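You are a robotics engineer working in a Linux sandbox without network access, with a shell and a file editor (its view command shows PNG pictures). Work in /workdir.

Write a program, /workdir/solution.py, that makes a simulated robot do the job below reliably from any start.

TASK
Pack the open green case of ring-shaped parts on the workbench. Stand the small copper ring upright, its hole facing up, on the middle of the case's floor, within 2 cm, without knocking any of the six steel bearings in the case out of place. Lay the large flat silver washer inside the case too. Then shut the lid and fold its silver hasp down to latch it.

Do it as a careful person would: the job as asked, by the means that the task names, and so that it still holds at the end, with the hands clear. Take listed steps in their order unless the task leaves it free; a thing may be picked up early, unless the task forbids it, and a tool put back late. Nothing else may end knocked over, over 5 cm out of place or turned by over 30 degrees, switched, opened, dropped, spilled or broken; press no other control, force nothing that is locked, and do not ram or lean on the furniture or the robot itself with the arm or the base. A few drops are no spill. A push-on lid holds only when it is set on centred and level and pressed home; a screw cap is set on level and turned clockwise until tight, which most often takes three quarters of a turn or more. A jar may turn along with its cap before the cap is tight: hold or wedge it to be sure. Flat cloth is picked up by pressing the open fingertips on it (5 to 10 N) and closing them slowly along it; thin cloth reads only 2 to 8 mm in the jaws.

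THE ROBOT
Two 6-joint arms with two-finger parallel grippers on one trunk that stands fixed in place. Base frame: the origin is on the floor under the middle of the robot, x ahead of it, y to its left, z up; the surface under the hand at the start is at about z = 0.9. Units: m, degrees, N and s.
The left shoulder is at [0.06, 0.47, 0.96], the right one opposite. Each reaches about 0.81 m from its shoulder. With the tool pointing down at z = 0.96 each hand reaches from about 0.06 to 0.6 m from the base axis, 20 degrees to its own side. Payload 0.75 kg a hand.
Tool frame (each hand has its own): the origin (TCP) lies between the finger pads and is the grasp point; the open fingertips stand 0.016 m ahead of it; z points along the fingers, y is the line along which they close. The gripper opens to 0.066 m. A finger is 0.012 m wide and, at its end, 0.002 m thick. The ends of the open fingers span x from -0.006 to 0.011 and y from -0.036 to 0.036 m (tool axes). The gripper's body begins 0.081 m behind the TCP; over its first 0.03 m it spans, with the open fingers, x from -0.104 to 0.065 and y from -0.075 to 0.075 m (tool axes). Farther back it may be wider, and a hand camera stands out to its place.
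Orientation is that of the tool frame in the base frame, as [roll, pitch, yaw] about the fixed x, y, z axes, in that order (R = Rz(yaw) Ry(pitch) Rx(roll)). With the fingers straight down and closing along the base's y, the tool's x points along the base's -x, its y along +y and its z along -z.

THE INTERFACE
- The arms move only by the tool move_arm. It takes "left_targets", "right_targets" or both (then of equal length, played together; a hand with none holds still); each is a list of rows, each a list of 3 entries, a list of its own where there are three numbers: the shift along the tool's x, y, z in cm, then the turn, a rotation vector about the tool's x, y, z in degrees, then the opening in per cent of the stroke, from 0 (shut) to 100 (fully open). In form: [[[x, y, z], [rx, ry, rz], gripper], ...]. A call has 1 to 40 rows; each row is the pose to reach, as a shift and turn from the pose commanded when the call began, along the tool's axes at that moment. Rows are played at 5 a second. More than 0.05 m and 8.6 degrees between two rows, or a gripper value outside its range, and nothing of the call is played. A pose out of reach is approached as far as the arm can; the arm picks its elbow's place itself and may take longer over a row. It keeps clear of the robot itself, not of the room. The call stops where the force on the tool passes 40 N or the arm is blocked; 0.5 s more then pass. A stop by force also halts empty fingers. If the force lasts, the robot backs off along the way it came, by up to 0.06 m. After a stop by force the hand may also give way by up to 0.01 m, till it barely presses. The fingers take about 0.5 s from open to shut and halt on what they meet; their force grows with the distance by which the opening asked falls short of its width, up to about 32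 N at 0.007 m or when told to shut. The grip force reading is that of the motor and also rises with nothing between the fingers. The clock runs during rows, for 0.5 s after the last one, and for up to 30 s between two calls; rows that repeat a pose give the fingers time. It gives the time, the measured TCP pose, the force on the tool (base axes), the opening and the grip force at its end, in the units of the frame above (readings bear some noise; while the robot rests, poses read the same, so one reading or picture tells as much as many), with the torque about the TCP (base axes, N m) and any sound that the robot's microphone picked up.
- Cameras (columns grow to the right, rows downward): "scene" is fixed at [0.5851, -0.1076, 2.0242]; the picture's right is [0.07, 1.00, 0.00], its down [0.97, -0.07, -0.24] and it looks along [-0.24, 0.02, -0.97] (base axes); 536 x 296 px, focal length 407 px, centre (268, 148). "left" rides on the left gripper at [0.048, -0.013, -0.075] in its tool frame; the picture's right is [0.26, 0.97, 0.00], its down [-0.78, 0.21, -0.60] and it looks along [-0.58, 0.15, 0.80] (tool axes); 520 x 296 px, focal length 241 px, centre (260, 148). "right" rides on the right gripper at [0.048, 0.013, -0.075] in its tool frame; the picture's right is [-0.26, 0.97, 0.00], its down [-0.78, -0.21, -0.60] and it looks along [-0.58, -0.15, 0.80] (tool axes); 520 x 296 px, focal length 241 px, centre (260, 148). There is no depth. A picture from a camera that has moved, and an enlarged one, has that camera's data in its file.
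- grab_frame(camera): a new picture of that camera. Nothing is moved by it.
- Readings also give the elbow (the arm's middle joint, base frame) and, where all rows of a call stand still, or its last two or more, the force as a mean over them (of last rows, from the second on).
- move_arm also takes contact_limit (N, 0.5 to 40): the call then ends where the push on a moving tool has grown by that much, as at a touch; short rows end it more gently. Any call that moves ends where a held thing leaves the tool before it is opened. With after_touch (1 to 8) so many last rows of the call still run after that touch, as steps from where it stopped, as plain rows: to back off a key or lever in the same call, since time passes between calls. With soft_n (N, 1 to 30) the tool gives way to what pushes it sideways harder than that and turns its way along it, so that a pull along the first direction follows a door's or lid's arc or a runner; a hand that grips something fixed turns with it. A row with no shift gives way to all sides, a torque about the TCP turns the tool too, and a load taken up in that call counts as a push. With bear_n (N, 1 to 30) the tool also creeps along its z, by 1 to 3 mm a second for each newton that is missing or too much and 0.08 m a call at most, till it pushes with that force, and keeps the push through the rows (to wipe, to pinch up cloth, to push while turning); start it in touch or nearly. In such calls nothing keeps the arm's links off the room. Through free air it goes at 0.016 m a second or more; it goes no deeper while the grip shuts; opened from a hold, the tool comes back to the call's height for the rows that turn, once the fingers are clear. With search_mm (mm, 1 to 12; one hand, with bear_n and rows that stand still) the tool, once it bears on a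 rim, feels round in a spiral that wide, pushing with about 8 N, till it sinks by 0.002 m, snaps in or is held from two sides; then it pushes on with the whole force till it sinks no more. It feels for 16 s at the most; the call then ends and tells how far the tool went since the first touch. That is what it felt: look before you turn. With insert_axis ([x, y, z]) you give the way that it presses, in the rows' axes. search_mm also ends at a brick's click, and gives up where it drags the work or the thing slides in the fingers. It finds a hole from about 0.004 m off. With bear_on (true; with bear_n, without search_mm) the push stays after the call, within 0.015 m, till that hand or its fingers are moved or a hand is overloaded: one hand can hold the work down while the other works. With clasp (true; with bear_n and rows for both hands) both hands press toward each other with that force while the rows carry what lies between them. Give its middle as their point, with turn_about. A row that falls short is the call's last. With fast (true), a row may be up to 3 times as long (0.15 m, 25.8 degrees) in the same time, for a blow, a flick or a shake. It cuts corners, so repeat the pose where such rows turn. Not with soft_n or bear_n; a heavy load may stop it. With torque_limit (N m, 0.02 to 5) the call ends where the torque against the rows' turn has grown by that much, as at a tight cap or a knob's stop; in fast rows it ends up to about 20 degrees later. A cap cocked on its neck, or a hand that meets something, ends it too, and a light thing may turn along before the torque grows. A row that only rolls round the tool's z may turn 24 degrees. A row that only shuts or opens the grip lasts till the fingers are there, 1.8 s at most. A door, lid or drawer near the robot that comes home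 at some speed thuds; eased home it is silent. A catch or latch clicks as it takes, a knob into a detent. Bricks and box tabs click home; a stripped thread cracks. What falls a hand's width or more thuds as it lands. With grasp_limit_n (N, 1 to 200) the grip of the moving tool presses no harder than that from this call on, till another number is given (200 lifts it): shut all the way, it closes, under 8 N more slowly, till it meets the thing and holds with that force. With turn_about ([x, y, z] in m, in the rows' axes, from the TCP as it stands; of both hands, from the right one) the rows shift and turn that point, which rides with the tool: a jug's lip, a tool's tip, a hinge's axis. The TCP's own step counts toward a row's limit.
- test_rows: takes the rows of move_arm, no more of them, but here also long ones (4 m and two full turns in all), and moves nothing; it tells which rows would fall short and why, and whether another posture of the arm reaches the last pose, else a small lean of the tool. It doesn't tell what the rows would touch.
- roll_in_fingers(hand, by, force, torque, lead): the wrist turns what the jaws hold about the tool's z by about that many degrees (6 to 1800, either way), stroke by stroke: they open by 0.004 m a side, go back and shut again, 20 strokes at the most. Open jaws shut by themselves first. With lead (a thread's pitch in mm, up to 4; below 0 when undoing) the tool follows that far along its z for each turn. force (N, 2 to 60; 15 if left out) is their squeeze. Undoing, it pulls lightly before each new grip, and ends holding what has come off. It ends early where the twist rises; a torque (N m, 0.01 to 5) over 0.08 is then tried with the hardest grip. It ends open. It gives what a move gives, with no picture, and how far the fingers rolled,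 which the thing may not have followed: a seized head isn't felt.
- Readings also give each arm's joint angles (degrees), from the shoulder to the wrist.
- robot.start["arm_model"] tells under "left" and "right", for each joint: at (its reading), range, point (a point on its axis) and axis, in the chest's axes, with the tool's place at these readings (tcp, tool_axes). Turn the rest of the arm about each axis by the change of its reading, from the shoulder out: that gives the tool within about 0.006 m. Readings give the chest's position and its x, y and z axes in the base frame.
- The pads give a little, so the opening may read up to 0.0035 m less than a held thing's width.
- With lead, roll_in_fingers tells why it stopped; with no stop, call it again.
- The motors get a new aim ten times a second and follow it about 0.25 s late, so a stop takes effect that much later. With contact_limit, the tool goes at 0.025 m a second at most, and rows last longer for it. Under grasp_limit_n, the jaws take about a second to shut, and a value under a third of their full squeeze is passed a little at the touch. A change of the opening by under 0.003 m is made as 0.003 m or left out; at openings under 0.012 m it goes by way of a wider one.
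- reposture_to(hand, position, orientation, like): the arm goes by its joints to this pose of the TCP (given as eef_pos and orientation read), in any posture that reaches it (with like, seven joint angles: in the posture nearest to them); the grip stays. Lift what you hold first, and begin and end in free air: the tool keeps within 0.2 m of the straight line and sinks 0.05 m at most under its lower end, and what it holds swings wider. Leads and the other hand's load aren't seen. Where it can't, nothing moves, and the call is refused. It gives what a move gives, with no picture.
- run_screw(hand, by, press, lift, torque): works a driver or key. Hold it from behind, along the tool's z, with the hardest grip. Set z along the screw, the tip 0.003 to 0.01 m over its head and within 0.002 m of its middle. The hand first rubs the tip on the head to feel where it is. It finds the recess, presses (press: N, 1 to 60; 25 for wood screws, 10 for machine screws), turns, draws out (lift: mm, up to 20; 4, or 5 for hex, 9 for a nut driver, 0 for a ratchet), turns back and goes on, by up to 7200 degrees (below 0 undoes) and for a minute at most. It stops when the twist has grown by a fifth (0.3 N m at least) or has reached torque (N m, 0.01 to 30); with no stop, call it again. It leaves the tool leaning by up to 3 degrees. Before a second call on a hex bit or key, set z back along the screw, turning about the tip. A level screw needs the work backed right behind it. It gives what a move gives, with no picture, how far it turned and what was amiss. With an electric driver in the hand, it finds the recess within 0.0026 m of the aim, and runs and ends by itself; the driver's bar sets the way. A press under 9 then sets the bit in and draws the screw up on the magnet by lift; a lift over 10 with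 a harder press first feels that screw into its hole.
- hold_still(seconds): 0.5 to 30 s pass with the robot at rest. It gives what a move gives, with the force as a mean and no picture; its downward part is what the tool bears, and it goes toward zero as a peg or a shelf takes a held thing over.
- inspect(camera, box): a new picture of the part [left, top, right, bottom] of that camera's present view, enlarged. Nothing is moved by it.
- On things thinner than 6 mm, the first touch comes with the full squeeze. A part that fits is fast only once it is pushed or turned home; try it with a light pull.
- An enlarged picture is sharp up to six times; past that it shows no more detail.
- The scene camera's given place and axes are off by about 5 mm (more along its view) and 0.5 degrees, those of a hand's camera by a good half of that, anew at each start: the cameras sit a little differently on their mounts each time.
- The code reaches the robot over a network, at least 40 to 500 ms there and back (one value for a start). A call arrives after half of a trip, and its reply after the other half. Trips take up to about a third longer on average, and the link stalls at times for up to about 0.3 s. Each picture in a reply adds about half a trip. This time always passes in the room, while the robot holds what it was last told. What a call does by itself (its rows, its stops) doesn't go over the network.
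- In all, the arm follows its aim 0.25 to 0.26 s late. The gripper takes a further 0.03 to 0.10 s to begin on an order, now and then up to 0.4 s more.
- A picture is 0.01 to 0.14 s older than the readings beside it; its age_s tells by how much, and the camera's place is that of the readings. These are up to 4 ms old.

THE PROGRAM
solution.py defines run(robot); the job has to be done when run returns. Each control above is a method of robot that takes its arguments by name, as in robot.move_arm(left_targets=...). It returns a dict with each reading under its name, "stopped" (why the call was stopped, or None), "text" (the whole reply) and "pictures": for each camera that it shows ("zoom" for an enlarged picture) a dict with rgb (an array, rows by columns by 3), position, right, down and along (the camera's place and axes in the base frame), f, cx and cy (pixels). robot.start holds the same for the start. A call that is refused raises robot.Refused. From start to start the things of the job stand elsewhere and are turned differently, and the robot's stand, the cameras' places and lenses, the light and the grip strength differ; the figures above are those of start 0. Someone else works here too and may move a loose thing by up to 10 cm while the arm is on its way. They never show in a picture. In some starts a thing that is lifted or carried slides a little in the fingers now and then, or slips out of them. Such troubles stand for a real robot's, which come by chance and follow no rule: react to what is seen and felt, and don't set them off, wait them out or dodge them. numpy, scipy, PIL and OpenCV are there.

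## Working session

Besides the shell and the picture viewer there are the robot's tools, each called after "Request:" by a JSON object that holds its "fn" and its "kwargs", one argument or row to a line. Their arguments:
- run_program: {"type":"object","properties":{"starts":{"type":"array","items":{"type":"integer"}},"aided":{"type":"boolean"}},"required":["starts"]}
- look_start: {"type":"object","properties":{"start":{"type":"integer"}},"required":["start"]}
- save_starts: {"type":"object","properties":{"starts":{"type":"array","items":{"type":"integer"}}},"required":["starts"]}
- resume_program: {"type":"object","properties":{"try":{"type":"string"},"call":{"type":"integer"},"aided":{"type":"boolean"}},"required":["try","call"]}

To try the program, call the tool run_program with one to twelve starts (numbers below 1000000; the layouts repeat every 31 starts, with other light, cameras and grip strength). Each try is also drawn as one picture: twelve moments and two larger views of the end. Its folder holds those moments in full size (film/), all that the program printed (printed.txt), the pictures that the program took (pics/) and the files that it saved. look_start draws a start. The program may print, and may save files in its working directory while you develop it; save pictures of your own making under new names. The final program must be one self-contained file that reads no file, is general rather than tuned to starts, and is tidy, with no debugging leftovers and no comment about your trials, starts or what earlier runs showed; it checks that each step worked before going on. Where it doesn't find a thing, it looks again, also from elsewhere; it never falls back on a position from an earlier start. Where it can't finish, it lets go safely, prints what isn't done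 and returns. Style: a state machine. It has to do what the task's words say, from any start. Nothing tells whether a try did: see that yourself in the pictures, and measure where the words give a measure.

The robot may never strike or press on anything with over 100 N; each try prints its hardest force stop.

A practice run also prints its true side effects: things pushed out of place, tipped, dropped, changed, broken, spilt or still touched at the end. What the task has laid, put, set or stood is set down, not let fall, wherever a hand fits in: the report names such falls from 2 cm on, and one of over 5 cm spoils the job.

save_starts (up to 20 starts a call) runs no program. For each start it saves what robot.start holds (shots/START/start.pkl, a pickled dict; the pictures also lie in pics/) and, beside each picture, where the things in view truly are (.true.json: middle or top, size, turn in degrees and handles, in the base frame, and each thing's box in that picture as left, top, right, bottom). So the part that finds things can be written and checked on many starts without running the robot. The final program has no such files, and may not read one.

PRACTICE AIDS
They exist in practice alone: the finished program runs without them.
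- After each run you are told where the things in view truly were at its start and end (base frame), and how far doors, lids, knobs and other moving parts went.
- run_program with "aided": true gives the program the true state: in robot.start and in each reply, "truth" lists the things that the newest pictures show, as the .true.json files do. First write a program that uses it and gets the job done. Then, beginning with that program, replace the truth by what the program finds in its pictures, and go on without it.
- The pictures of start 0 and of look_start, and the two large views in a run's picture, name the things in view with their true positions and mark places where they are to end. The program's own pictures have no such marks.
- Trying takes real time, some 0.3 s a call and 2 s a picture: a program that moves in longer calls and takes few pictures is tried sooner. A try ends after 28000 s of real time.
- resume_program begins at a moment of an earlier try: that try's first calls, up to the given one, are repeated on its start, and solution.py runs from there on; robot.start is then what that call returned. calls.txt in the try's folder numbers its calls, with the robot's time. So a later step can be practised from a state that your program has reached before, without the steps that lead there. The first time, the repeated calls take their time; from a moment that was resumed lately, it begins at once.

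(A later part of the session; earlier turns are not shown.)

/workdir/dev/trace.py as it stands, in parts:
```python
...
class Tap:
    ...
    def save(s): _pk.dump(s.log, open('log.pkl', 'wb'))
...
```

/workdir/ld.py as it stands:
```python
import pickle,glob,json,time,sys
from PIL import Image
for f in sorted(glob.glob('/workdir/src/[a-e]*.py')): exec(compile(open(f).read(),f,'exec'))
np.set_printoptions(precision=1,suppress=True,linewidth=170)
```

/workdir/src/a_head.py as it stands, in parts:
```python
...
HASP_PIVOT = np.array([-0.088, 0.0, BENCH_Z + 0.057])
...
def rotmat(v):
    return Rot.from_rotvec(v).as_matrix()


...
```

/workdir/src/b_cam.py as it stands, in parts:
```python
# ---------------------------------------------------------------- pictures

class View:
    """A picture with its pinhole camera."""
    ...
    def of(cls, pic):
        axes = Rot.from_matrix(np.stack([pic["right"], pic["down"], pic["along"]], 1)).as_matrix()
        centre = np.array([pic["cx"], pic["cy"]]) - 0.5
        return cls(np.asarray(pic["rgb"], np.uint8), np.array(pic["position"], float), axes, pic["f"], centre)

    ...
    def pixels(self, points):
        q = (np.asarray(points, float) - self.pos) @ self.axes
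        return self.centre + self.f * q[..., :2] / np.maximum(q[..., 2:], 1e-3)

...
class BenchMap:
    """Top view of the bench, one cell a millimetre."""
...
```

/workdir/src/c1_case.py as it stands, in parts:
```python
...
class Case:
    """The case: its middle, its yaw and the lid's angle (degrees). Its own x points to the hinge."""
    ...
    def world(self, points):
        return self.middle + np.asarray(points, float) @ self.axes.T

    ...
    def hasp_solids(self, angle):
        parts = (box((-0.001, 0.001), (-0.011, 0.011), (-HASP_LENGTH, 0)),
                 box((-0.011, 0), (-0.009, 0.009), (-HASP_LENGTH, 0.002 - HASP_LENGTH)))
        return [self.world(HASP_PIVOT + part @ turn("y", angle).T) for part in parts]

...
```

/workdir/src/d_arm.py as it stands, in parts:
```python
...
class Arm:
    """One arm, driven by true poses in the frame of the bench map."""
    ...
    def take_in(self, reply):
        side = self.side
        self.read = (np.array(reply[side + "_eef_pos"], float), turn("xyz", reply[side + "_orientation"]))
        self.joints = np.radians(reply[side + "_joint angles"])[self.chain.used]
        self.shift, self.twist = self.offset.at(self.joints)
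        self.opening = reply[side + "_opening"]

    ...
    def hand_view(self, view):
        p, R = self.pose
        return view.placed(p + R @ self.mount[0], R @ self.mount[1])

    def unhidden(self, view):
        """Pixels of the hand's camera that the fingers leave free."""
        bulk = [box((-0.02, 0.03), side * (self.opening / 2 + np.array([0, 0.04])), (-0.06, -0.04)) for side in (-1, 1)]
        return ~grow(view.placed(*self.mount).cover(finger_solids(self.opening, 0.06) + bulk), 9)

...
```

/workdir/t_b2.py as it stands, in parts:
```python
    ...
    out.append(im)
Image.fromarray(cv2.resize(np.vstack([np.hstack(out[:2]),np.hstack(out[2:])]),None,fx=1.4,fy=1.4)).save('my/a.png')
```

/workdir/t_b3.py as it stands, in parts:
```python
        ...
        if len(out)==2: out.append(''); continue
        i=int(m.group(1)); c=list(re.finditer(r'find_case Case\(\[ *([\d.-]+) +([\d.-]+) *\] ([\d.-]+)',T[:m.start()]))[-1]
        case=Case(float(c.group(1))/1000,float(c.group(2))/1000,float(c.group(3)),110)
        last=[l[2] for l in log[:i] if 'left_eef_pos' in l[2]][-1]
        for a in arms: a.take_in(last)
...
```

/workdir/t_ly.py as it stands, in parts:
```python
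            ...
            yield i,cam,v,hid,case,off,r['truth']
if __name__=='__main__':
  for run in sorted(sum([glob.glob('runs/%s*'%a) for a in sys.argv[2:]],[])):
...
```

Request:
{"fn": "run_program", "kwargs": {
  "starts": [45,76,107,138,106],
  "aided": true
}}

```text
start 45: the program ran to its end; ended at 174 s after 118 calls; force stops 0; side effects: none; picture: runs/023_start45/film.png
truly, at the start (base frame, m): copper ferrule middle [0.314, -0.258, 0.908], turned 85.0 degrees; bearing case top [0.45, 0.05, 0.905], turned -90.0 degrees; ball bearing middle [0.41, 0.05, 0.908], turned -87.0 degrees; fender washer middle [0.349, 0.347, 0.901], turned 177.0 degrees; bearing case lid middle [0.57, 0.049, 1.027], turned to 110.0 degrees (shut 0.0, open 110.0); bearing case hasp middle [0.606, 0.05, 1.125], turned to 80.0 degrees (shut 0.0, open 80.0); brass knob middle [0.4, -0.28, 0.913], turned 0.0 degrees; moisture meter switch middle [0.577, 0.421, 0.93], slid to -0.0 (shut 0.0, open 0.012); moisture meter middle [0.569, 0.468, 0.913], turned 100.0 degrees; started nail middle [0.62, -0.35, 0.975], slid to 0.0 (shut 0.0, open 0.025); cordless driver chuck middle [0.63, 0.276, 1.094], turned to -0.0 degrees (shut 0.0, open 360.0); walnut serving board middle [0.63, -0.56, 0.91], turned 90.0 degrees; south top bench drawer middle [0.479, -0.435, 0.77], slid to -0.0 (shut 0.0, open 0.38); bar clamp middle [0.6, 0.759, 0.912], turned 0.0 degrees; north top bench drawer middle [0.479, 0.545, 0.77], slid to 0.0 (shut 0.0, open 0.38); shelf beam middle [0.62, -0.27, 0.93], turned 90.0 degrees
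truly, at the end (base frame, m): bearing case lid middle [0.455, 0.05, 0.954], turned to -0.0 degrees (shut 0.0, open 110.0); bearing case hasp middle [0.367, 0.055, 0.94], turned to -0.0 degrees (shut 0.0, open 80.0); brass knob middle [0.4, -0.28, 0.913], turned 0.0 degrees; moisture meter switch middle [0.577, 0.421, 0.93], slid to -0.0 (shut 0.0, open 0.012); moisture meter middle [0.569, 0.468, 0.913], turned 100.0 degrees
truly, parts that move: bearing case lid turns from 0 (shut) to 110 (open) degrees: 110 at the start, -0 to 110 on the way, -0 at the end; bearing case hasp turns from 0 (shut) to 80 (open) degrees: 80 at the start, -0 to 80 on the way, -0 at the end; moisture meter switch slides from 0 (shut) to 12 (open) mm: -0 at the start, -0 to -0 on the way, -0 at the end; started nail slides from 0 (shut) to 25 (open) mm: 0 at the start, 0 to 0 on the way, 0 at the end; cordless driver chuck turns from 0 (shut) to 360 (open) degrees: -0 at the start, -0 to -0 on the way, -0 at the end; south top bench drawer slides from 0 (shut) to 380 (open) mm: -0 at the start, -0 to -0 on the way, -0 at the end; north top bench drawer slides from 0 (shut) to 380 (open) mm: 0 at the start, 0 to 0 on the way, 0 at the end; centre top bench drawer slides from 0 (shut) to 380 (open) mm: 0 at the start, 0 to 0 on the way, 0 at the end
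Done: the ring and the washer are in the case, the lid is shut and the hasp is latched.

start 76: the program ran to its end; ended at 186 s after 114 calls; force stops 0; side effects: none; picture: runs/023_start76/film.png
truly, at the start (base frame, m): copper ferrule middle [0.314, -0.258, 0.908], turned 85.0 degrees; bearing case top [0.45, 0.05, 0.905], turned -90.0 degrees; ball bearing middle [0.41, 0.05, 0.908], turned -87.0 degrees; ball bearing middle [0.485, 0.05, 0.908], turned -95.0 degrees; fender washer middle [0.349, 0.347, 0.901], turned 177.0 degrees; bearing case lid middle [0.57, 0.049, 1.027], turned to 110.0 degrees (shut 0.0, open 110.0); bearing case hasp middle [0.606, 0.05, 1.125], turned to 80.0 degrees (shut 0.0, open 80.0); brass knob middle [0.4, -0.28, 0.913], turned 0.0 degrees; moisture meter switch middle [0.577, 0.421, 0.93], slid to -0.0 (shut 0.0, open 0.012); moisture meter middle [0.569, 0.468, 0.913], turned 100.0 degrees; started nail middle [0.62, -0.35, 0.975], slid to 0.0 (shut 0.0, open 0.025); cordless driver chuck middle [0.63, 0.276, 1.094], turned to -0.0 degrees (shut 0.0, open 360.0); walnut serving board middle [0.63, -0.56, 0.91], turned 90.0 degrees; bar clamp middle [0.6, 0.759, 0.912], turned 0.0 degrees; ball bearing middle [0.41, 0.13, 0.908], turned -93.0 degrees; shelf beam middle [0.62, -0.27, 0.93], turned 90.0 degrees
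truly, at the end (base frame, m): bearing case lid middle [0.456, 0.048, 0.954], turned to -0.0 degrees (shut 0.0, open 110.0); bearing case hasp middle [0.368, 0.056, 0.94], turned to -0.0 degrees (shut 0.0, open 80.0); brass knob middle [0.4, -0.28, 0.913], turned 0.0 degrees; moisture meter switch middle [0.577, 0.421, 0.93], slid to -0.0 (shut 0.0, open 0.012); moisture meter middle [0.569, 0.468, 0.913], turned 100.0 degrees
truly, parts that move: bearing case lid turns from 0 (shut) to 110 (open) degrees: 110 at the start, -0 to 110 on the way, -0 at the end; bearing case hasp turns from 0 (shut) to 80 (open) degrees: 80 at the start, -0 to 80 on the way, -0 at the end; moisture meter switch slides from 0 (shut) to 12 (open) mm: -0 at the start, -0 to -0 on the way, -0 at the end; started nail slides from 0 (shut) to 25 (open) mm: 0 at the start, 0 to 0 on the way, 0 at the end; cordless driver chuck turns from 0 (shut) to 360 (open) degrees: -0 at the start, -0 to -0 on the way, -0 at the end; cordless driver trigger slides from 0 (shut) to 8 (open) mm: -0 at the start, -0 to -0 on the way, -0 at the end; old nail slides from 0 (shut) to 25 (open) mm: 16 at the start, 16 to 16 on the way, 16 at the end; centre top bench drawer slides from 0 (shut) to 380 (open) mm: 0 at the start, 0 to 0 on the way, 0 at the end
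Done: the ring and the washer are in the case, the lid is shut and the hasp is latched.

start 107: the program ran to its end; ended at 184 s after 109 calls; force stops 0; side effects: none; picture: runs/023_start107/film.png
truly, at the start (base frame, m): copper ferrule middle [0.314, -0.258, 0.908], turned 85.0 degrees; bearing case top [0.45, 0.05, 0.905], turned -90.0 degrees; ball bearing middle [0.41, 0.05, 0.908], turned -87.0 degrees; ball bearing middle [0.485, 0.05, 0.908], turned -95.0 degrees; fender washer middle [0.349, 0.347, 0.901], turned 177.0 degrees; bearing case lid middle [0.57, 0.049, 1.027], turned to 110.0 degrees (shut 0.0, open 110.0); bearing case hasp middle [0.606, 0.05, 1.125], turned to 80.0 degrees (shut 0.0, open 80.0); brass knob middle [0.4, -0.28, 0.913], turned 0.0 degrees; moisture meter switch middle [0.577, 0.421, 0.93], slid to -0.0 (shut 0.0, open 0.012); moisture meter middle [0.569, 0.468, 0.913], turned 100.0 degrees; started nail middle [0.62, -0.35, 0.975], slid to 0.0 (shut 0.0, open 0.025); cordless driver chuck middle [0.63, 0.276, 1.094], turned to -0.0 degrees (shut 0.0, open 360.0); walnut serving board middle [0.63, -0.56, 0.91], turned 90.0 degrees; bar clamp middle [0.6, 0.759, 0.912], turned 0.0 degrees; ball bearing middle [0.41, 0.13, 0.908], turned -93.0 degrees; shelf beam middle [0.62, -0.27, 0.93], turned 90.0 degrees
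truly, at the end (base frame, m): bearing case lid middle [0.457, 0.047, 0.954], turned to -0.0 degrees (shut 0.0, open 110.0); bearing case hasp middle [0.369, 0.054, 0.94], turned to -0.0 degrees (shut 0.0, open 80.0); brass knob middle [0.4, -0.28, 0.913], turned 0.0 degrees; moisture meter switch middle [0.577, 0.421, 0.93], slid to -0.0 (shut 0.0, open 0.012); moisture meter middle [0.569, 0.468, 0.913], turned 100.0 degrees
truly, parts that move: bearing case lid turns from 0 (shut) to 110 (open) degrees: 110 at the start, -0 to 110 on the way, -0 at the end; bearing case hasp turns from 0 (shut) to 80 (open) degrees: 80 at the start, -0 to 80 on the way, -0 at the end; moisture meter switch slides from 0 (shut) to 12 (open) mm: -0 at the start, -0 to -0 on the way, -0 at the end; started nail slides from 0 (shut) to 25 (open) mm: 0 at the start, 0 to 0 on the way, 0 at the end; cordless driver chuck turns from 0 (shut) to 360 (open) degrees: -0 at the start, -0 to -0 on the way, -0 at the end; centre top bench drawer slides from 0 (shut) to 380 (open) mm: 0 at the start, 0 to 0 on the way, 0 at the end
Done: the ring and the washer are in the case, the lid is shut and the hasp is latched.

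start 138: the program ran to its end; ended at 151 s after 96 calls; force stops 0; side effects: none; picture: runs/023_start138/film.png
truly, at the start (base frame, m): bearing case top [0.45, 0.05, 0.905], turned -90.0 degrees; ball bearing middle [0.41, 0.05, 0.908], turned -87.0 degrees; ball bearing middle [0.485, 0.05, 0.908], turned -95.0 degrees; fender washer middle [0.349, 0.347, 0.901], turned 177.0 degrees; bearing case lid middle [0.57, 0.049, 1.027], turned to 110.0 degrees (shut 0.0, open 110.0); bearing case hasp middle [0.606, 0.05, 1.125], turned to 80.0 degrees (shut 0.0, open 80.0); brass knob middle [0.4, -0.28, 0.913], turned 0.0 degrees; moisture meter switch middle [0.577, 0.421, 0.93], slid to -0.0 (shut 0.0, open 0.012); moisture meter middle [0.569, 0.468, 0.913], turned 100.0 degrees; cordless driver chuck middle [0.63, 0.276, 1.094], turned to -0.0 degrees (shut 0.0, open 360.0); walnut serving board middle [0.63, -0.56, 0.91], turned 90.0 degrees; bar clamp middle [0.6, 0.759, 0.912], turned 0.0 degrees; ball bearing middle [0.41, 0.13, 0.908], turned -93.0 degrees; shelf beam middle [0.62, -0.27, 0.93], turned 90.0 degrees
truly, at the end (base frame, m): bearing case lid middle [0.454, 0.049, 0.954], turned to -0.0 degrees (shut 0.0, open 110.0); bearing case hasp middle [0.366, 0.056, 0.94], turned to -0.0 degrees (shut 0.0, open 80.0); brass knob middle [0.4, -0.28, 0.913], turned 0.0 degrees; moisture meter switch middle [0.577, 0.421, 0.93], slid to -0.0 (shut 0.0, open 0.012); moisture meter middle [0.569, 0.468, 0.913], turned 100.0 degrees
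truly, parts that move: bearing case lid turns from 0 (shut) to 110 (open) degrees: 110 at the start, -0 to 110 on the way, -0 at the end; bearing case hasp turns from 0 (shut) to 80 (open) degrees: 80 at the start, -0 to 80 on the way, -0 at the end; moisture meter switch slides from 0 (shut) to 12 (open) mm: -0 at the start, -0 to -0 on the way, -0 at the end; cordless driver chuck turns from 0 (shut) to 360 (open) degrees: -0 at the start, -0 to -0 on the way, -0 at the end; old nail slides from 0 (shut) to 25 (open) mm: 16 at the start, 16 to 16 on the way, 16 at the end; started nail slides from 0 (shut) to 25 (open) mm: 0 at the start, 0 to 0 on the way, 0 at the end; centre top bench drawer slides from 0 (shut) to 380 (open) mm: 0 at the start, 0 to 0 on the way, 0 at the end; cordless driver direction switch slides from 0 (shut) to 8 (open) mm: 0 at the start, 0 to 0 on the way, 0 at the end
Done: the ring and the washer are in the case, the lid is shut and the hasp is latched.

start 106: the program ran to its end; ended at 165 s after 97 calls; force stops 0; side effects: none; picture: runs/023_start106/film.png
truly, at the start (base frame, m): copper ferrule middle [0.349, -0.275, 0.908], turned 7.0 degrees; bearing case top [0.45, 0.05, 0.905], turned -90.0 degrees; ball bearing middle [0.41, 0.05, 0.908], turned -87.0 degrees; ball bearing middle [0.485, 0.05, 0.908], turned -95.0 degrees; fender washer middle [0.485, 0.322, 0.901], turned 90.0 degrees; bearing case lid middle [0.57, 0.049, 1.027], turned to 110.0 degrees (shut 0.0, open 110.0); bearing case hasp middle [0.606, 0.05, 1.125], turned to 80.0 degrees (shut 0.0, open 80.0); brass knob middle [0.4, -0.28, 0.913], turned 0.0 degrees; moisture meter switch middle [0.577, 0.421, 0.93], slid to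 -0.0 (shut 0.0, open 0.012); moisture meter middle [0.569, 0.468, 0.913], turned 100.0 degrees; started nail middle [0.62, -0.35, 0.975], slid to 0.0 (shut 0.0, open 0.025); cordless driver chuck middle [0.63, 0.276, 1.094], turned to -0.0 degrees (shut 0.0, open 360.0); walnut serving board middle [0.63, -0.56, 0.91], turned 90.0 degrees; bar clamp middle [0.6, 0.759, 0.912], turned 0.0 degrees; ball bearing middle [0.41, 0.13, 0.908], turned -93.0 degrees; shelf beam middle [0.62, -0.27, 0.93], turned 90.0 degrees
truly, at the end (base frame, m): bearing case lid middle [0.456, 0.049, 0.954], turned to -0.0 degrees (shut 0.0, open 110.0); bearing case hasp middle [0.368, 0.055, 0.94], turned to -0.0 degrees (shut 0.0, open 80.0); brass knob middle [0.4, -0.28, 0.913], turned 0.0 degrees; moisture meter switch middle [0.577, 0.421, 0.93], slid to -0.0 (shut 0.0, open 0.012); moisture meter middle [0.569, 0.468, 0.913], turned 100.0 degrees
truly, parts that move: bearing case lid turns from 0 (shut) to 110 (open) degrees: 110 at the start, -0 to 110 on the way, -0 at the end; bearing case hasp turns from 0 (shut) to 80 (open) degrees: 80 at the start, -0 to 80 on the way, -0 at the end; moisture meter switch slides from 0 (shut) to 12 (open) mm: -0 at the start, -0 to -0 on the way, -0 at the end; started nail slides from 0 (shut) to 25 (open) mm: 0 at the start, 0 to 0 on the way, 0 at the end; cordless driver chuck turns from 0 (shut) to 360 (open) degrees: -0 at the start, -0 to -0 on the way, -0 at the end; centre top bench drawer slides from 0 (shut) to 380 (open) mm: 0 at the start, 0 to 0 on the way, 0 at the end; battery pack release lever turns from 0 (shut) to 45 (open) degrees: -0 at the start, -0 to -0 on the way, -0 at the end
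Done: the ring and the washer are in the case, the lid is shut and the hasp is latched.
```

```bash
cd /workdir && cat > sm.py <<'EOF'
import sys,glob,pickle,re,numpy as np
np.set_printoptions(precision=0,suppress=True,linewidth=200)
nom=np.array([(x,y) for x in(-40,35) for y in(-80,0,80)])
for run in sorted(sum([glob.glob('runs/%s*'%a) for a in sys.argv[1:]],[])):
    try: log=pickle.load(open(run+'/log.pkl','rb')); T=open(run+'/trace.txt').read()
    except Exception as e: print(run,e); continue
    last={}; worst=0; cases=[]; hasp=None
    for n,k,r in log:
        tr=r.get('truth',[])
        c=[t for t in tr if t['name']=='bearing case']
        for t in tr:
            if t['name']=='bearing case hasp': hasp=t['now']
        if not c: continue
        C=np.array((c[0].get('centre') or c[0]['top'])[:2]); yaw=np.radians(c[0]['yaw']+90); cases.append(np.r_[C*1000,np.degrees(yaw)])
        M=np.array([[np.cos(yaw),np.sin(yaw)],[-np.sin(yaw),np.cos(yaw)]])
        for t in tr:
            if t['name'] in('copper ferrule','fender washer'): last[t['name'][:6]]='%d,%d z%d t%d'%(*(M@(np.array(t['centre'][:2])-C)*1000),round(t['centre'][2]*1000),t['tilt'])
            if t['name']=='ball bearing': worst=max(worst,np.linalg.norm(M@(np.array(t['centre'][:2])-C)*1000-nom,axis=1).min())
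    s='R %s W %s bear %.0f case %s hasp %.1f'%(last.get('copper'),last.get('fender'),worst,cases[-1]-cases[0],hasp) if len(cases)>3 else ''
    t=max(r.get('t',0) for n,k,r in log)
    print(run[5:],'t%.0f'%t,'plans',len(re.findall(' plan ',T)),'slip',T.count('left the tool'),'miss',T.count('take False'),'stops',len(re.findall('stopped|out of reach|REFUSED',T))-T.count('left the tool'),'nolook',len(re.findall(r'look \w+ False',T)),'moved',T.count('moved True'),'lid',T.count('shut_lid shut_lid'),'latch',len(re.findall(r'\d latch \w+\n',T)),s,'|',open(run+'/printed.txt').read().strip().replace('Done: the ring and the washer are in the case, the lid is shut and the hasp is latched.','ok')[-200:])
EOF
python sm.py 023; grep -h find_hasp runs/023*/trace.txt runs/022*/trace.txt | awk '{printf "%.0f ", $4}'; echo; grep 'find_bearings' runs/023_start76/trace.txt | head -3
```

```text
023_start106 t164 plans 2 slip 0 miss 0 stops 0 nolook 0 moved 0 lid 1 latch 1 R 2,0 z913 t0 W -1,43 z906 t0 bear 1 case [ 7.  0. -3.] hasp -0.0 | ok
023_start107 t184 plans 3 slip 0 miss 1 stops 0 nolook 0 moved 0 lid 1 latch 1 R 0,0 z913 t0 W -1,47 z906 t0 bear 1 case [ 8. -2. -4.] hasp -0.0 | ok
023_start138 t151 plans 2 slip 0 miss 0 stops 0 nolook 0 moved 0 lid 1 latch 1 R 0,2 z913 t0 W -3,49 z906 t0 bear 1 case [ 5.  0. -4.] hasp -0.0 | ok
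023_start45 t174 plans 3 slip 0 miss 1 stops 0 nolook 4 moved 0 lid 1 latch 1 R 2,4 z913 t0 W -2,-48 z906 t0 bear 2 case [ 6.  1. -3.] hasp -0.0 | ok
023_start76 t186 plans 2 slip 0 miss 0 stops 0 nolook 4 moved 0 lid 1 latch 1 R -1,4 z913 t0 W 1,47 z906 t0 bear 1 case [ 7. -1. -5.] hasp -0.0 | ok
85 -6 84 -5 84 -4 84 -7 83 -5 85 -6 84 -4 84 -6 83 -4 86 -7 82 -5 82 -5 
17 t21 find_bearings [[-41, -2], [35, -2], [-42, 80], [34, 84]]
19 t25 find_bearings [[-39, 90], [-38, 9], [37, 9], [36, -72], [38, 91]]
21 t27 find_bearings [[33, 4], [34, -77]]
```

```bash
cd /workdir && grep -c . runs/023_start76/trace.txt; grep 'find_bearings' runs/023_start76/trace.txt | sed -n 4,6p; cat > t_hasp.py <<'EOF'
exec(open('ld.py').read())
import re
class R:
    def __init__(s,st): s.start=st
def samples(runs):
  for run in runs:
    log=pickle.load(open(run+'/log.pkl','rb')); T=open(run+'/trace.txt').read()
    arm=Arm(R(log[0][2]),'left',BenchMap())
    for m in re.finditer(r'(\d+) t\d+ look left \w+ \[(.*?)\] \[(.*?)\] mount.*\n.*find_hasp (.*)',T):
        i=int(m.group(1)); arm.take_in([l[2] for l in log[:i] if 'left_eef_pos' in l[2]][-1])
        arm.shift=np.array(m.group(2).split(),float)/1000; arm.twist=rotmat(np.radians(np.array(m.group(3).split(),float)))
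        c=list(re.finditer(r'find_case Case\(\[ *([\d.-]+) +([\d.-]+) *\] ([\d.-]+)',T[:m.start()]))[-1]
        case=Case(float(c.group(1))/1000,float(c.group(2))/1000,float(c.group(3)),0)
        mv=list(re.finditer(r'move l \w+ to \[(.*?)\]',T[:m.start()]))[-1]
        case.middle[:2]=np.array(mv.group(1).split(),float)[:2]/1000-(case.axes@(HASP_PIVOT+[-0.075,0.045,0]))[:2]
        true=[t['now'] for l in log[:i+1] for t in l[2].get('truth',[]) if t['name']=='bearing case hasp'][-1]
        v=arm.hand_view(View.of(log[i][2]['pictures']['left']))
        yield run,i,v,~arm.unhidden(v),case,true,m.group(4)
if __name__=='__main__':
    ims=[]
    for run,i,v,h,case,true,got in samples(['runs/016_start11','runs/018_start11','runs/023_start45','runs/022_start80']):
        if true>40 and len(ims)>0: continue
        c=v.pixels(case.world(HASP_PIVOT-[0.005,0,0.012])).astype(int); k=4
        im=cv2.resize(v.rgb,None,fx=k,fy=k,interpolation=cv2.INTER_CUBIC)
        for s in case.hasp_solids(true): cv2.polylines(im,[cv2.convexHull(((v.pixels(s)+.5)*k).round().astype(np.int32))],True,(255,255,0),1)
        im=cv2.copyMakeBorder(im,240,240,240,240,0)[c[1]*k:c[1]*k+480,c[0]*k:c[0]*k+480].copy()
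        cv2.putText(im,'%s %.1f %s'%(run[5:],true,got[:5]),(5,20),0,0.6,(255,255,0),1); ims.append(im)
    ims=(ims+[ims[0]*0]*6)[:6]
    Image.fromarray(np.vstack([np.hstack(ims[:3]),np.hstack(ims[3:])])).save('my/a.png')
EOF
python t_hasp.py
```

```text
184
23 t31 find_bearings [[-38, -81], [-39, 0], [32, -81], [32, 0]]
86 t117 find_bearings [[-2, 24], [35, -2], [-41, -2], [-41, 80], [34, 84]]
88 t117 find_bearings [[-2, 24], [-40, -2], [35, -2], [-41, 80], [34, 84]]
```

View /workdir/my/a.png

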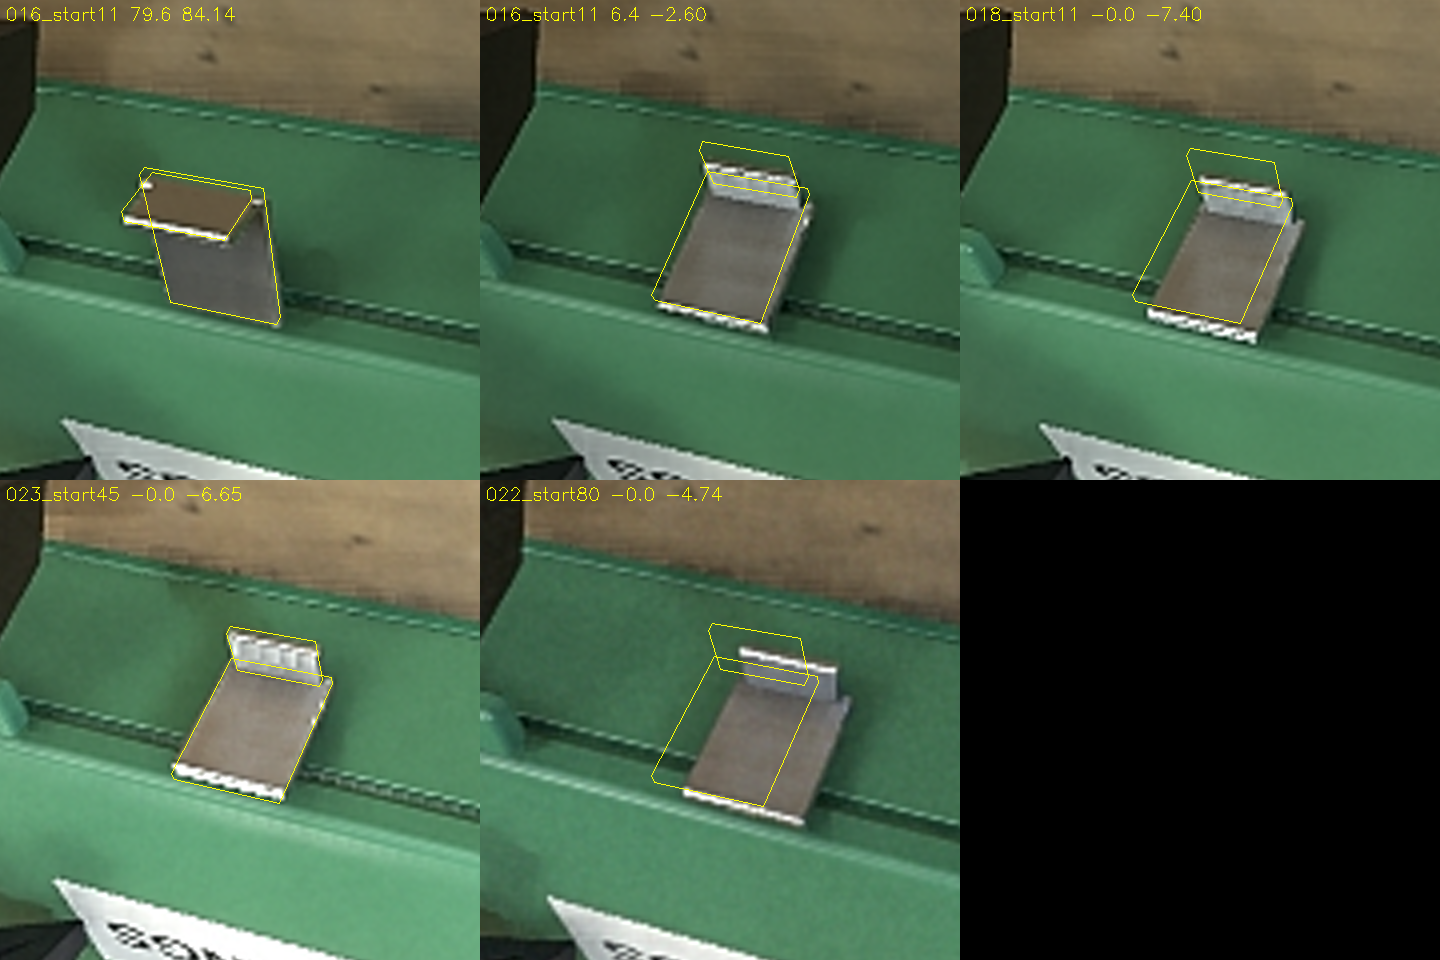

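```bash
cd /workdir && ls && wc -l src/*.py dev/*.py && cat mk.sh && cat src/a_head.py src/b_cam.py
```

```text
crop.py
dev
ld.py
m.py
mk.sh
mont.py
my
pics
runs
shots
sm.py
solution.py
src
start0
t_b2.py
t_b3.py
t_bear.py
t_c2.py
t_case.py
t_case2.py
t_clut.py
t_col.py
t_find.py
t_hasp.py
t_hasp0.py
t_lag.py
t_lid.py
t_ly.py
t_mount.py
t_mount2.py
t_off.py
t_off2.py
t_off3.py
t_plan.py
t_reg.py
t_ring0.py
t_shots.py
t_shots2.py
t_slide.py
t_tip.py
tab.py
v.py
   82 src/a_head.py
  187 src/b_cam.py
   72 src/c1_case.py
  180 src/c2_find.py
  288 src/d_arm.py
  196 src/e1_plan.py
  444 src/e2_job.py
   53 dev/base.py
   20 dev/e1.py
   15 dev/e2.py
   21 dev/e3.py
   25 dev/e4.py
   44 dev/e5.py
   57 dev/e6.py
   16 dev/e7.py
   12 dev/e8.py
   14 dev/e9.py
   18 dev/kin.py
  101 dev/reg.py
   55 dev/trace.py
 1900 total
#!/bin/bash
cd /workdir; cat src/[a-e]*.py dev/trace.py "$@" > solution.py
"""Pack the bearing case: stand the copper ring in it, add the washer, shut the lid, latch the hasp.

All places are kept in the frame of a top view of the bench that is stitched from the scene camera.
Each hand finds its true pose in that frame by matching its own camera against the wood's grain.
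"""
from dataclasses import dataclass

import cv2
import numpy as np
from scipy.optimize import least_squares
from scipy.spatial.transform import Rotation as Rot

UP = np.array([0.0, 0.0, 1.0])
BENCH_Z = 0.9
WORK_AREA = (0.25, -0.56), (0.70, 0.62)

# The parts (m).
RING_R, RING_H = 0.010, 0.016
WASHER_R, WASHER_H = 0.018, 0.002
BEARING_R, BEARING_H, BEARING_COUNT = 0.011, 0.007, 6
CASE_X, CASE_Y, CASE_H, CASE_WALL = 0.085, 0.130, 0.048, 0.007
FLOOR_Z = BENCH_Z + 0.005
LID_T = 0.012
HASP_PIVOT = np.array([-0.088, 0.0, BENCH_Z + 0.057])
HASP_LENGTH, HASP_OPEN = 0.030, 80

# The hand (m, tool axes).
STROKE = 0.066
TIP = np.array([0.0032, 0.0, 0.016])
TIP_HALF = 0.0048
WRIST_BACK = 0.2
TIP_SKIN = 0.002
WRIST_REACH = 0.585
CARRY_Z = BENCH_Z + 0.086
PRESS = 0.006


def unit(v):
    return v / np.linalg.norm(v)


def apart(a, b):
    """Level distance."""
    return np.linalg.norm((a - b)[..., :2], axis=-1)


def turn(axis, degrees):
    return Rot.from_euler(axis, degrees, degrees=True).as_matrix()


def rotvec(R):
    return Rot.from_matrix(R).as_rotvec()


def rotmat(v):
    return Rot.from_rotvec(v).as_matrix()


def tool_axes(heading, lean):
    """Tool with level jaws; its fingers point down and, by lean, along heading (the tool's -x)."""
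    return turn("z", heading) @ turn("y", 180 - lean)


def pointing(fingers, ahead):
    """Tool whose fingers point the given way, with its -x as near to ahead as may be."""
    z = unit(np.array(fingers, float))
    x = unit((z @ ahead) * z - ahead)
    return np.stack([x, np.cross(z, x), z], 1)


def box(xs, ys, zs):
    return np.array([(x, y, z) for x in xs for y in ys for z in zs], float)


def grow(mask, size):
    return cv2.dilate(mask.astype(np.uint8), np.ones((size, size), np.uint8)) > 0


def without_specks(mask, size):
    return cv2.morphologyEx(mask.astype(np.uint8), cv2.MORPH_OPEN, np.ones((size, size), np.uint8)) > 0


# ---------------------------------------------------------------- pictures

class View:
    """A picture with its pinhole camera."""

    def __init__(self, rgb, pos, axes, f, centre):
        self.rgb, self.pos, self.axes, self.f, self.centre = rgb, pos, axes, f, centre

    @classmethod
    def of(cls, pic):
        axes = Rot.from_matrix(np.stack([pic["right"], pic["down"], pic["along"]], 1)).as_matrix()
        centre = np.array([pic["cx"], pic["cy"]]) - 0.5
        return cls(np.asarray(pic["rgb"], np.uint8), np.array(pic["position"], float), axes, pic["f"], centre)

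    def placed(self, pos, axes):
        return View(self.rgb, pos, axes, self.f, self.centre)

    def pixels(self, points):
        q = (np.asarray(points, float) - self.pos) @ self.axes
        return self.centre + self.f * q[..., :2] / np.maximum(q[..., 2:], 1e-3)

    def on_level(self, pixels, z):
        q = (np.asarray(pixels, float) - self.centre) / self.f
        ray = np.concatenate([q, np.ones_like(q[..., :1])], -1) @ self.axes.T
        return self.pos + ray * (z - self.pos[2]) / np.minimum(ray[..., 2:], -1e-3)

    def shows(self, points, margin=1):
        uv = self.pixels(points)
        return np.all((uv >= margin) & (uv <= np.array(self.rgb.shape[1::-1]) - 1 - margin), -1)

    def sample(self, image, points):
        uv = np.clip(self.pixels(points), -1e4, 1e4).astype(np.float32)
        return cv2.remap(image, uv[..., 0], uv[..., 1], cv2.INTER_LINEAR, borderMode=cv2.BORDER_REPLICATE)

    def cover(self, solids):
        """Mask of the pixels that the convex solids hide."""
        mask = np.zeros(self.rgb.shape[:2], np.uint8)
        for solid in solids:
            uv = np.clip(self.pixels(solid), -5000, 5000).round().astype(np.int32)
            cv2.fillConvexPoly(mask, cv2.convexHull(uv), 1)
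        return mask > 0


def level_grid(corner, shape, z, cell=0.001):
    i, j = np.meshgrid(np.arange(shape[0]), np.arange(shape[1]), indexing="ij")
    return np.stack([corner[0] + i * cell, corner[1] + j * cell, np.full(i.shape, z)], -1)


def tones(rgb):
    """Log brightness, red over green and green over blue."""
    r, g, b = np.moveaxis(np.log(rgb.astype(np.float32) + 8), -1, 0)
    return (r + g + b) / 3, r - g, g - b


def is_green(rgb):
    _, red, yellow = tones(cv2.GaussianBlur(rgb, (0, 0), 0.7))
    return (red < -0.15) & (yellow > 0.3 * red + 0.05)


def outside_by(view, solids, pixels):
    """Signed distance of the pixels from the joint outline of convex solids."""
    distances = []
    for solid in solids:
        uv = view.pixels(solid)
        hull = uv[cv2.convexHull(uv.astype(np.float32), returnPoints=False)[:, 0]]
        edge = np.roll(hull, -1, 0) - hull
        normal = edge[:, ::-1] * [1, -1] / np.maximum(np.linalg.norm(edge, axis=1, keepdims=True), 1e-9)
        distances.append((pixels @ normal.T - (hull * normal).sum(1)).max(1))
    return np.min(distances, 0)


def fit_outline(view, pixels, solids_of, guess, steps, slacks):
    """Parameters at which the solids' outline runs through the pixels, and the misses left."""
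    x = np.array(guess, float) / steps
    for slack in slacks:
        fit = least_squares(lambda p: outside_by(view, solids_of(p * steps), pixels), x,
                            loss="cauchy", f_scale=slack, max_nfev=25)
        x = fit.x
    return x * steps, np.abs(fit.fun)


def outline_of(mask, fine=1):
    """Outer border of a mask that is fine times the picture's size, without the picture's frame."""
    contours, _ = cv2.findContours(mask.astype(np.uint8), cv2.RETR_EXTERNAL, cv2.CHAIN_APPROX_NONE)
    if not contours:
        return np.zeros((0, 2))
    points = np.concatenate(contours)[:, 0]
    inner = np.all((points > 0) & (points < np.array(mask.shape[::-1]) - 1), 1)
    return (points[inner] + 0.5) / fine - 0.5


def enlarge(image, fine):
    return cv2.resize(image, None, fx=fine, fy=fine, interpolation=cv2.INTER_CUBIC)


def grain(rgb, valid):
    """Fine texture of a top view, free of light and shade."""
    light, weight = tones(rgb)[0], valid.astype(np.float32)

    def blur(sigma):
        return cv2.GaussianBlur(light * weight, (0, 0), sigma) / (cv2.GaussianBlur(weight, (0, 0), sigma) + 1e-4)
    return np.clip(blur(1.0) - blur(5.0), -0.15, 0.15) * weight


class BenchMap:
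    """Top view of the bench, one cell a millimetre."""
    CORNER, SHAPE, PATCH = np.array([0.2, -0.62]), (520, 1240), 12

    def __init__(self):
        self.grid = level_grid(self.CORNER, self.SHAPE, BENCH_Z)
        self.rgb = np.zeros(self.SHAPE + (3,), np.uint8)
        self.seen = np.zeros(self.SHAPE, bool)
        self.grain = np.zeros(self.SHAPE, np.float32)

    def add(self, view, hidden=None):
        new = view.shows(self.grid)
        if hidden is not None:
            new &= view.sample(hidden.astype(np.float32), self.grid) < 0.01
        self.rgb[new] = view.sample(view.rgb, self.grid)[new]
        self.seen |= new

    def finish(self):
        self.grain = grain(self.rgb, self.seen & ~grow(is_green(self.rgb), 7))

    def matches(self, view, free, reach):
        """Pixels of the view, and the places on the bench whose grain they show."""
        half = self.PATCH
        middle = (view.pos[:2] + 0.05 * view.axes[:2, 2] - self.CORNER) * 1000
        (i0, j0), (i1, j1) = (np.clip(middle + d, 0, self.SHAPE).astype(int) for d in (-200, 200))
        grid = self.grid[i0:i1, j0:j1]
        ray = grid - view.pos
        valid = view.shows(grid) & (view.sample(free.astype(np.float32), grid) > 0.99)
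        valid &= -ray[..., 2] > 0.45 * np.linalg.norm(ray, axis=-1)
        seen = grain(view.sample(cv2.GaussianBlur(view.rgb, (0, 0), 0.6), grid), valid)
        filled = cv2.boxFilter(valid.astype(np.float32), -1, (2 * half + 1,) * 2, borderType=cv2.BORDER_CONSTANT)
        pixels, places = [], []
        for i, j in np.argwhere(filled[half:-half:8, half:-half:8] > 0.85) * 8:
            a, b = max(0, i0 + i - reach), max(0, j0 + j - reach)
            window = self.grain[a:i0 + i + 2 * half + reach + 1, b:j0 + j + 2 * half + reach + 1]
            score = cv2.matchTemplate(window, seen[i:i + 2 * half + 1, j:j + 2 * half + 1], cv2.TM_CCOEFF_NORMED)
            peak = sharp_peak(score)
            if peak is not None:
                pixels.append(view.pixels(grid[i + half, j + half]))
                places.append(self.CORNER + (peak + [a + half, b + half]) / 1000)
        return np.reshape(pixels, (-1, 2)), np.reshape(places, (-1, 2))

    def register(self, view, free, pivot, doubt):
        """Shift and turn about pivot that set the view right, or None; doubt is (m, rad) of the guess."""
        prior = np.diag(1 / np.repeat(doubt, 3) ** 2)
        x = np.zeros(6)

        def moved(x):
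            R = rotmat(x[3:])
            return view.placed(pivot + x[:3] + R @ (view.pos - pivot), R @ view.axes)

        def misses(x):
            return moved(x).on_level(pixels, BENCH_Z)[:, :2] - places

        for reach, slacks in ((int(8 + 2500 * doubt[0]), (0.005, 0.003, 0.0015)), (8, (0.0015,)), (4, (0.0007,))):
            pixels, places = self.matches(moved(x), free, reach)
            if len(pixels) < 15:
                return None
            if reach > 8:
                miss = misses(x)
                x[:2] -= miss[np.argmax((np.linalg.norm(miss[:, None] - miss, axis=2) < 0.005).sum(1))]
            for slack in np.repeat(slacks, 4):
                miss = misses(x)
                weight = 0.5 / slack / (1 + (miss ** 2).sum(1, keepdims=True) / slack ** 2)
                J = np.stack([((misses(x + 1e-5 * d) - miss) * weight).ravel() / 1e-5 for d in np.eye(6)], 1)
                x = x - np.linalg.solve(J.T @ J + prior, J.T @ (miss * weight).ravel() + prior @ x)
        good = np.linalg.norm(misses(x), axis=1) < 0.001
        return x if good.sum() >= 15 and good.mean() > 0.6 else None


def sharp_peak(score):
    """Place of a correlation's peak, if that is high and sharp both ways."""
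    i, j = np.unravel_index(np.argmax(score), score.shape)
    if score[i, j] < 0.6 or not (0 < i < score.shape[0] - 1 and 0 < j < score.shape[1] - 1):
        return None
    n = score[i - 1:i + 2, j - 1:j + 2].astype(float)
    mixed = (n[0, 2] + n[2, 0] - n[0, 0] - n[2, 2]) / 4
    bend = np.array([[2 * n[1, 1] - n[0, 1] - n[2, 1], mixed], [mixed, 2 * n[1, 1] - n[1, 0] - n[1, 2]]])
    if np.linalg.eigvalsh(bend)[0] < 0.012:
        return None
    return np.array([i, j]) + np.linalg.solve(bend, [(n[2, 1] - n[0, 1]) / 2, (n[1, 2] - n[1, 0]) / 2])
```

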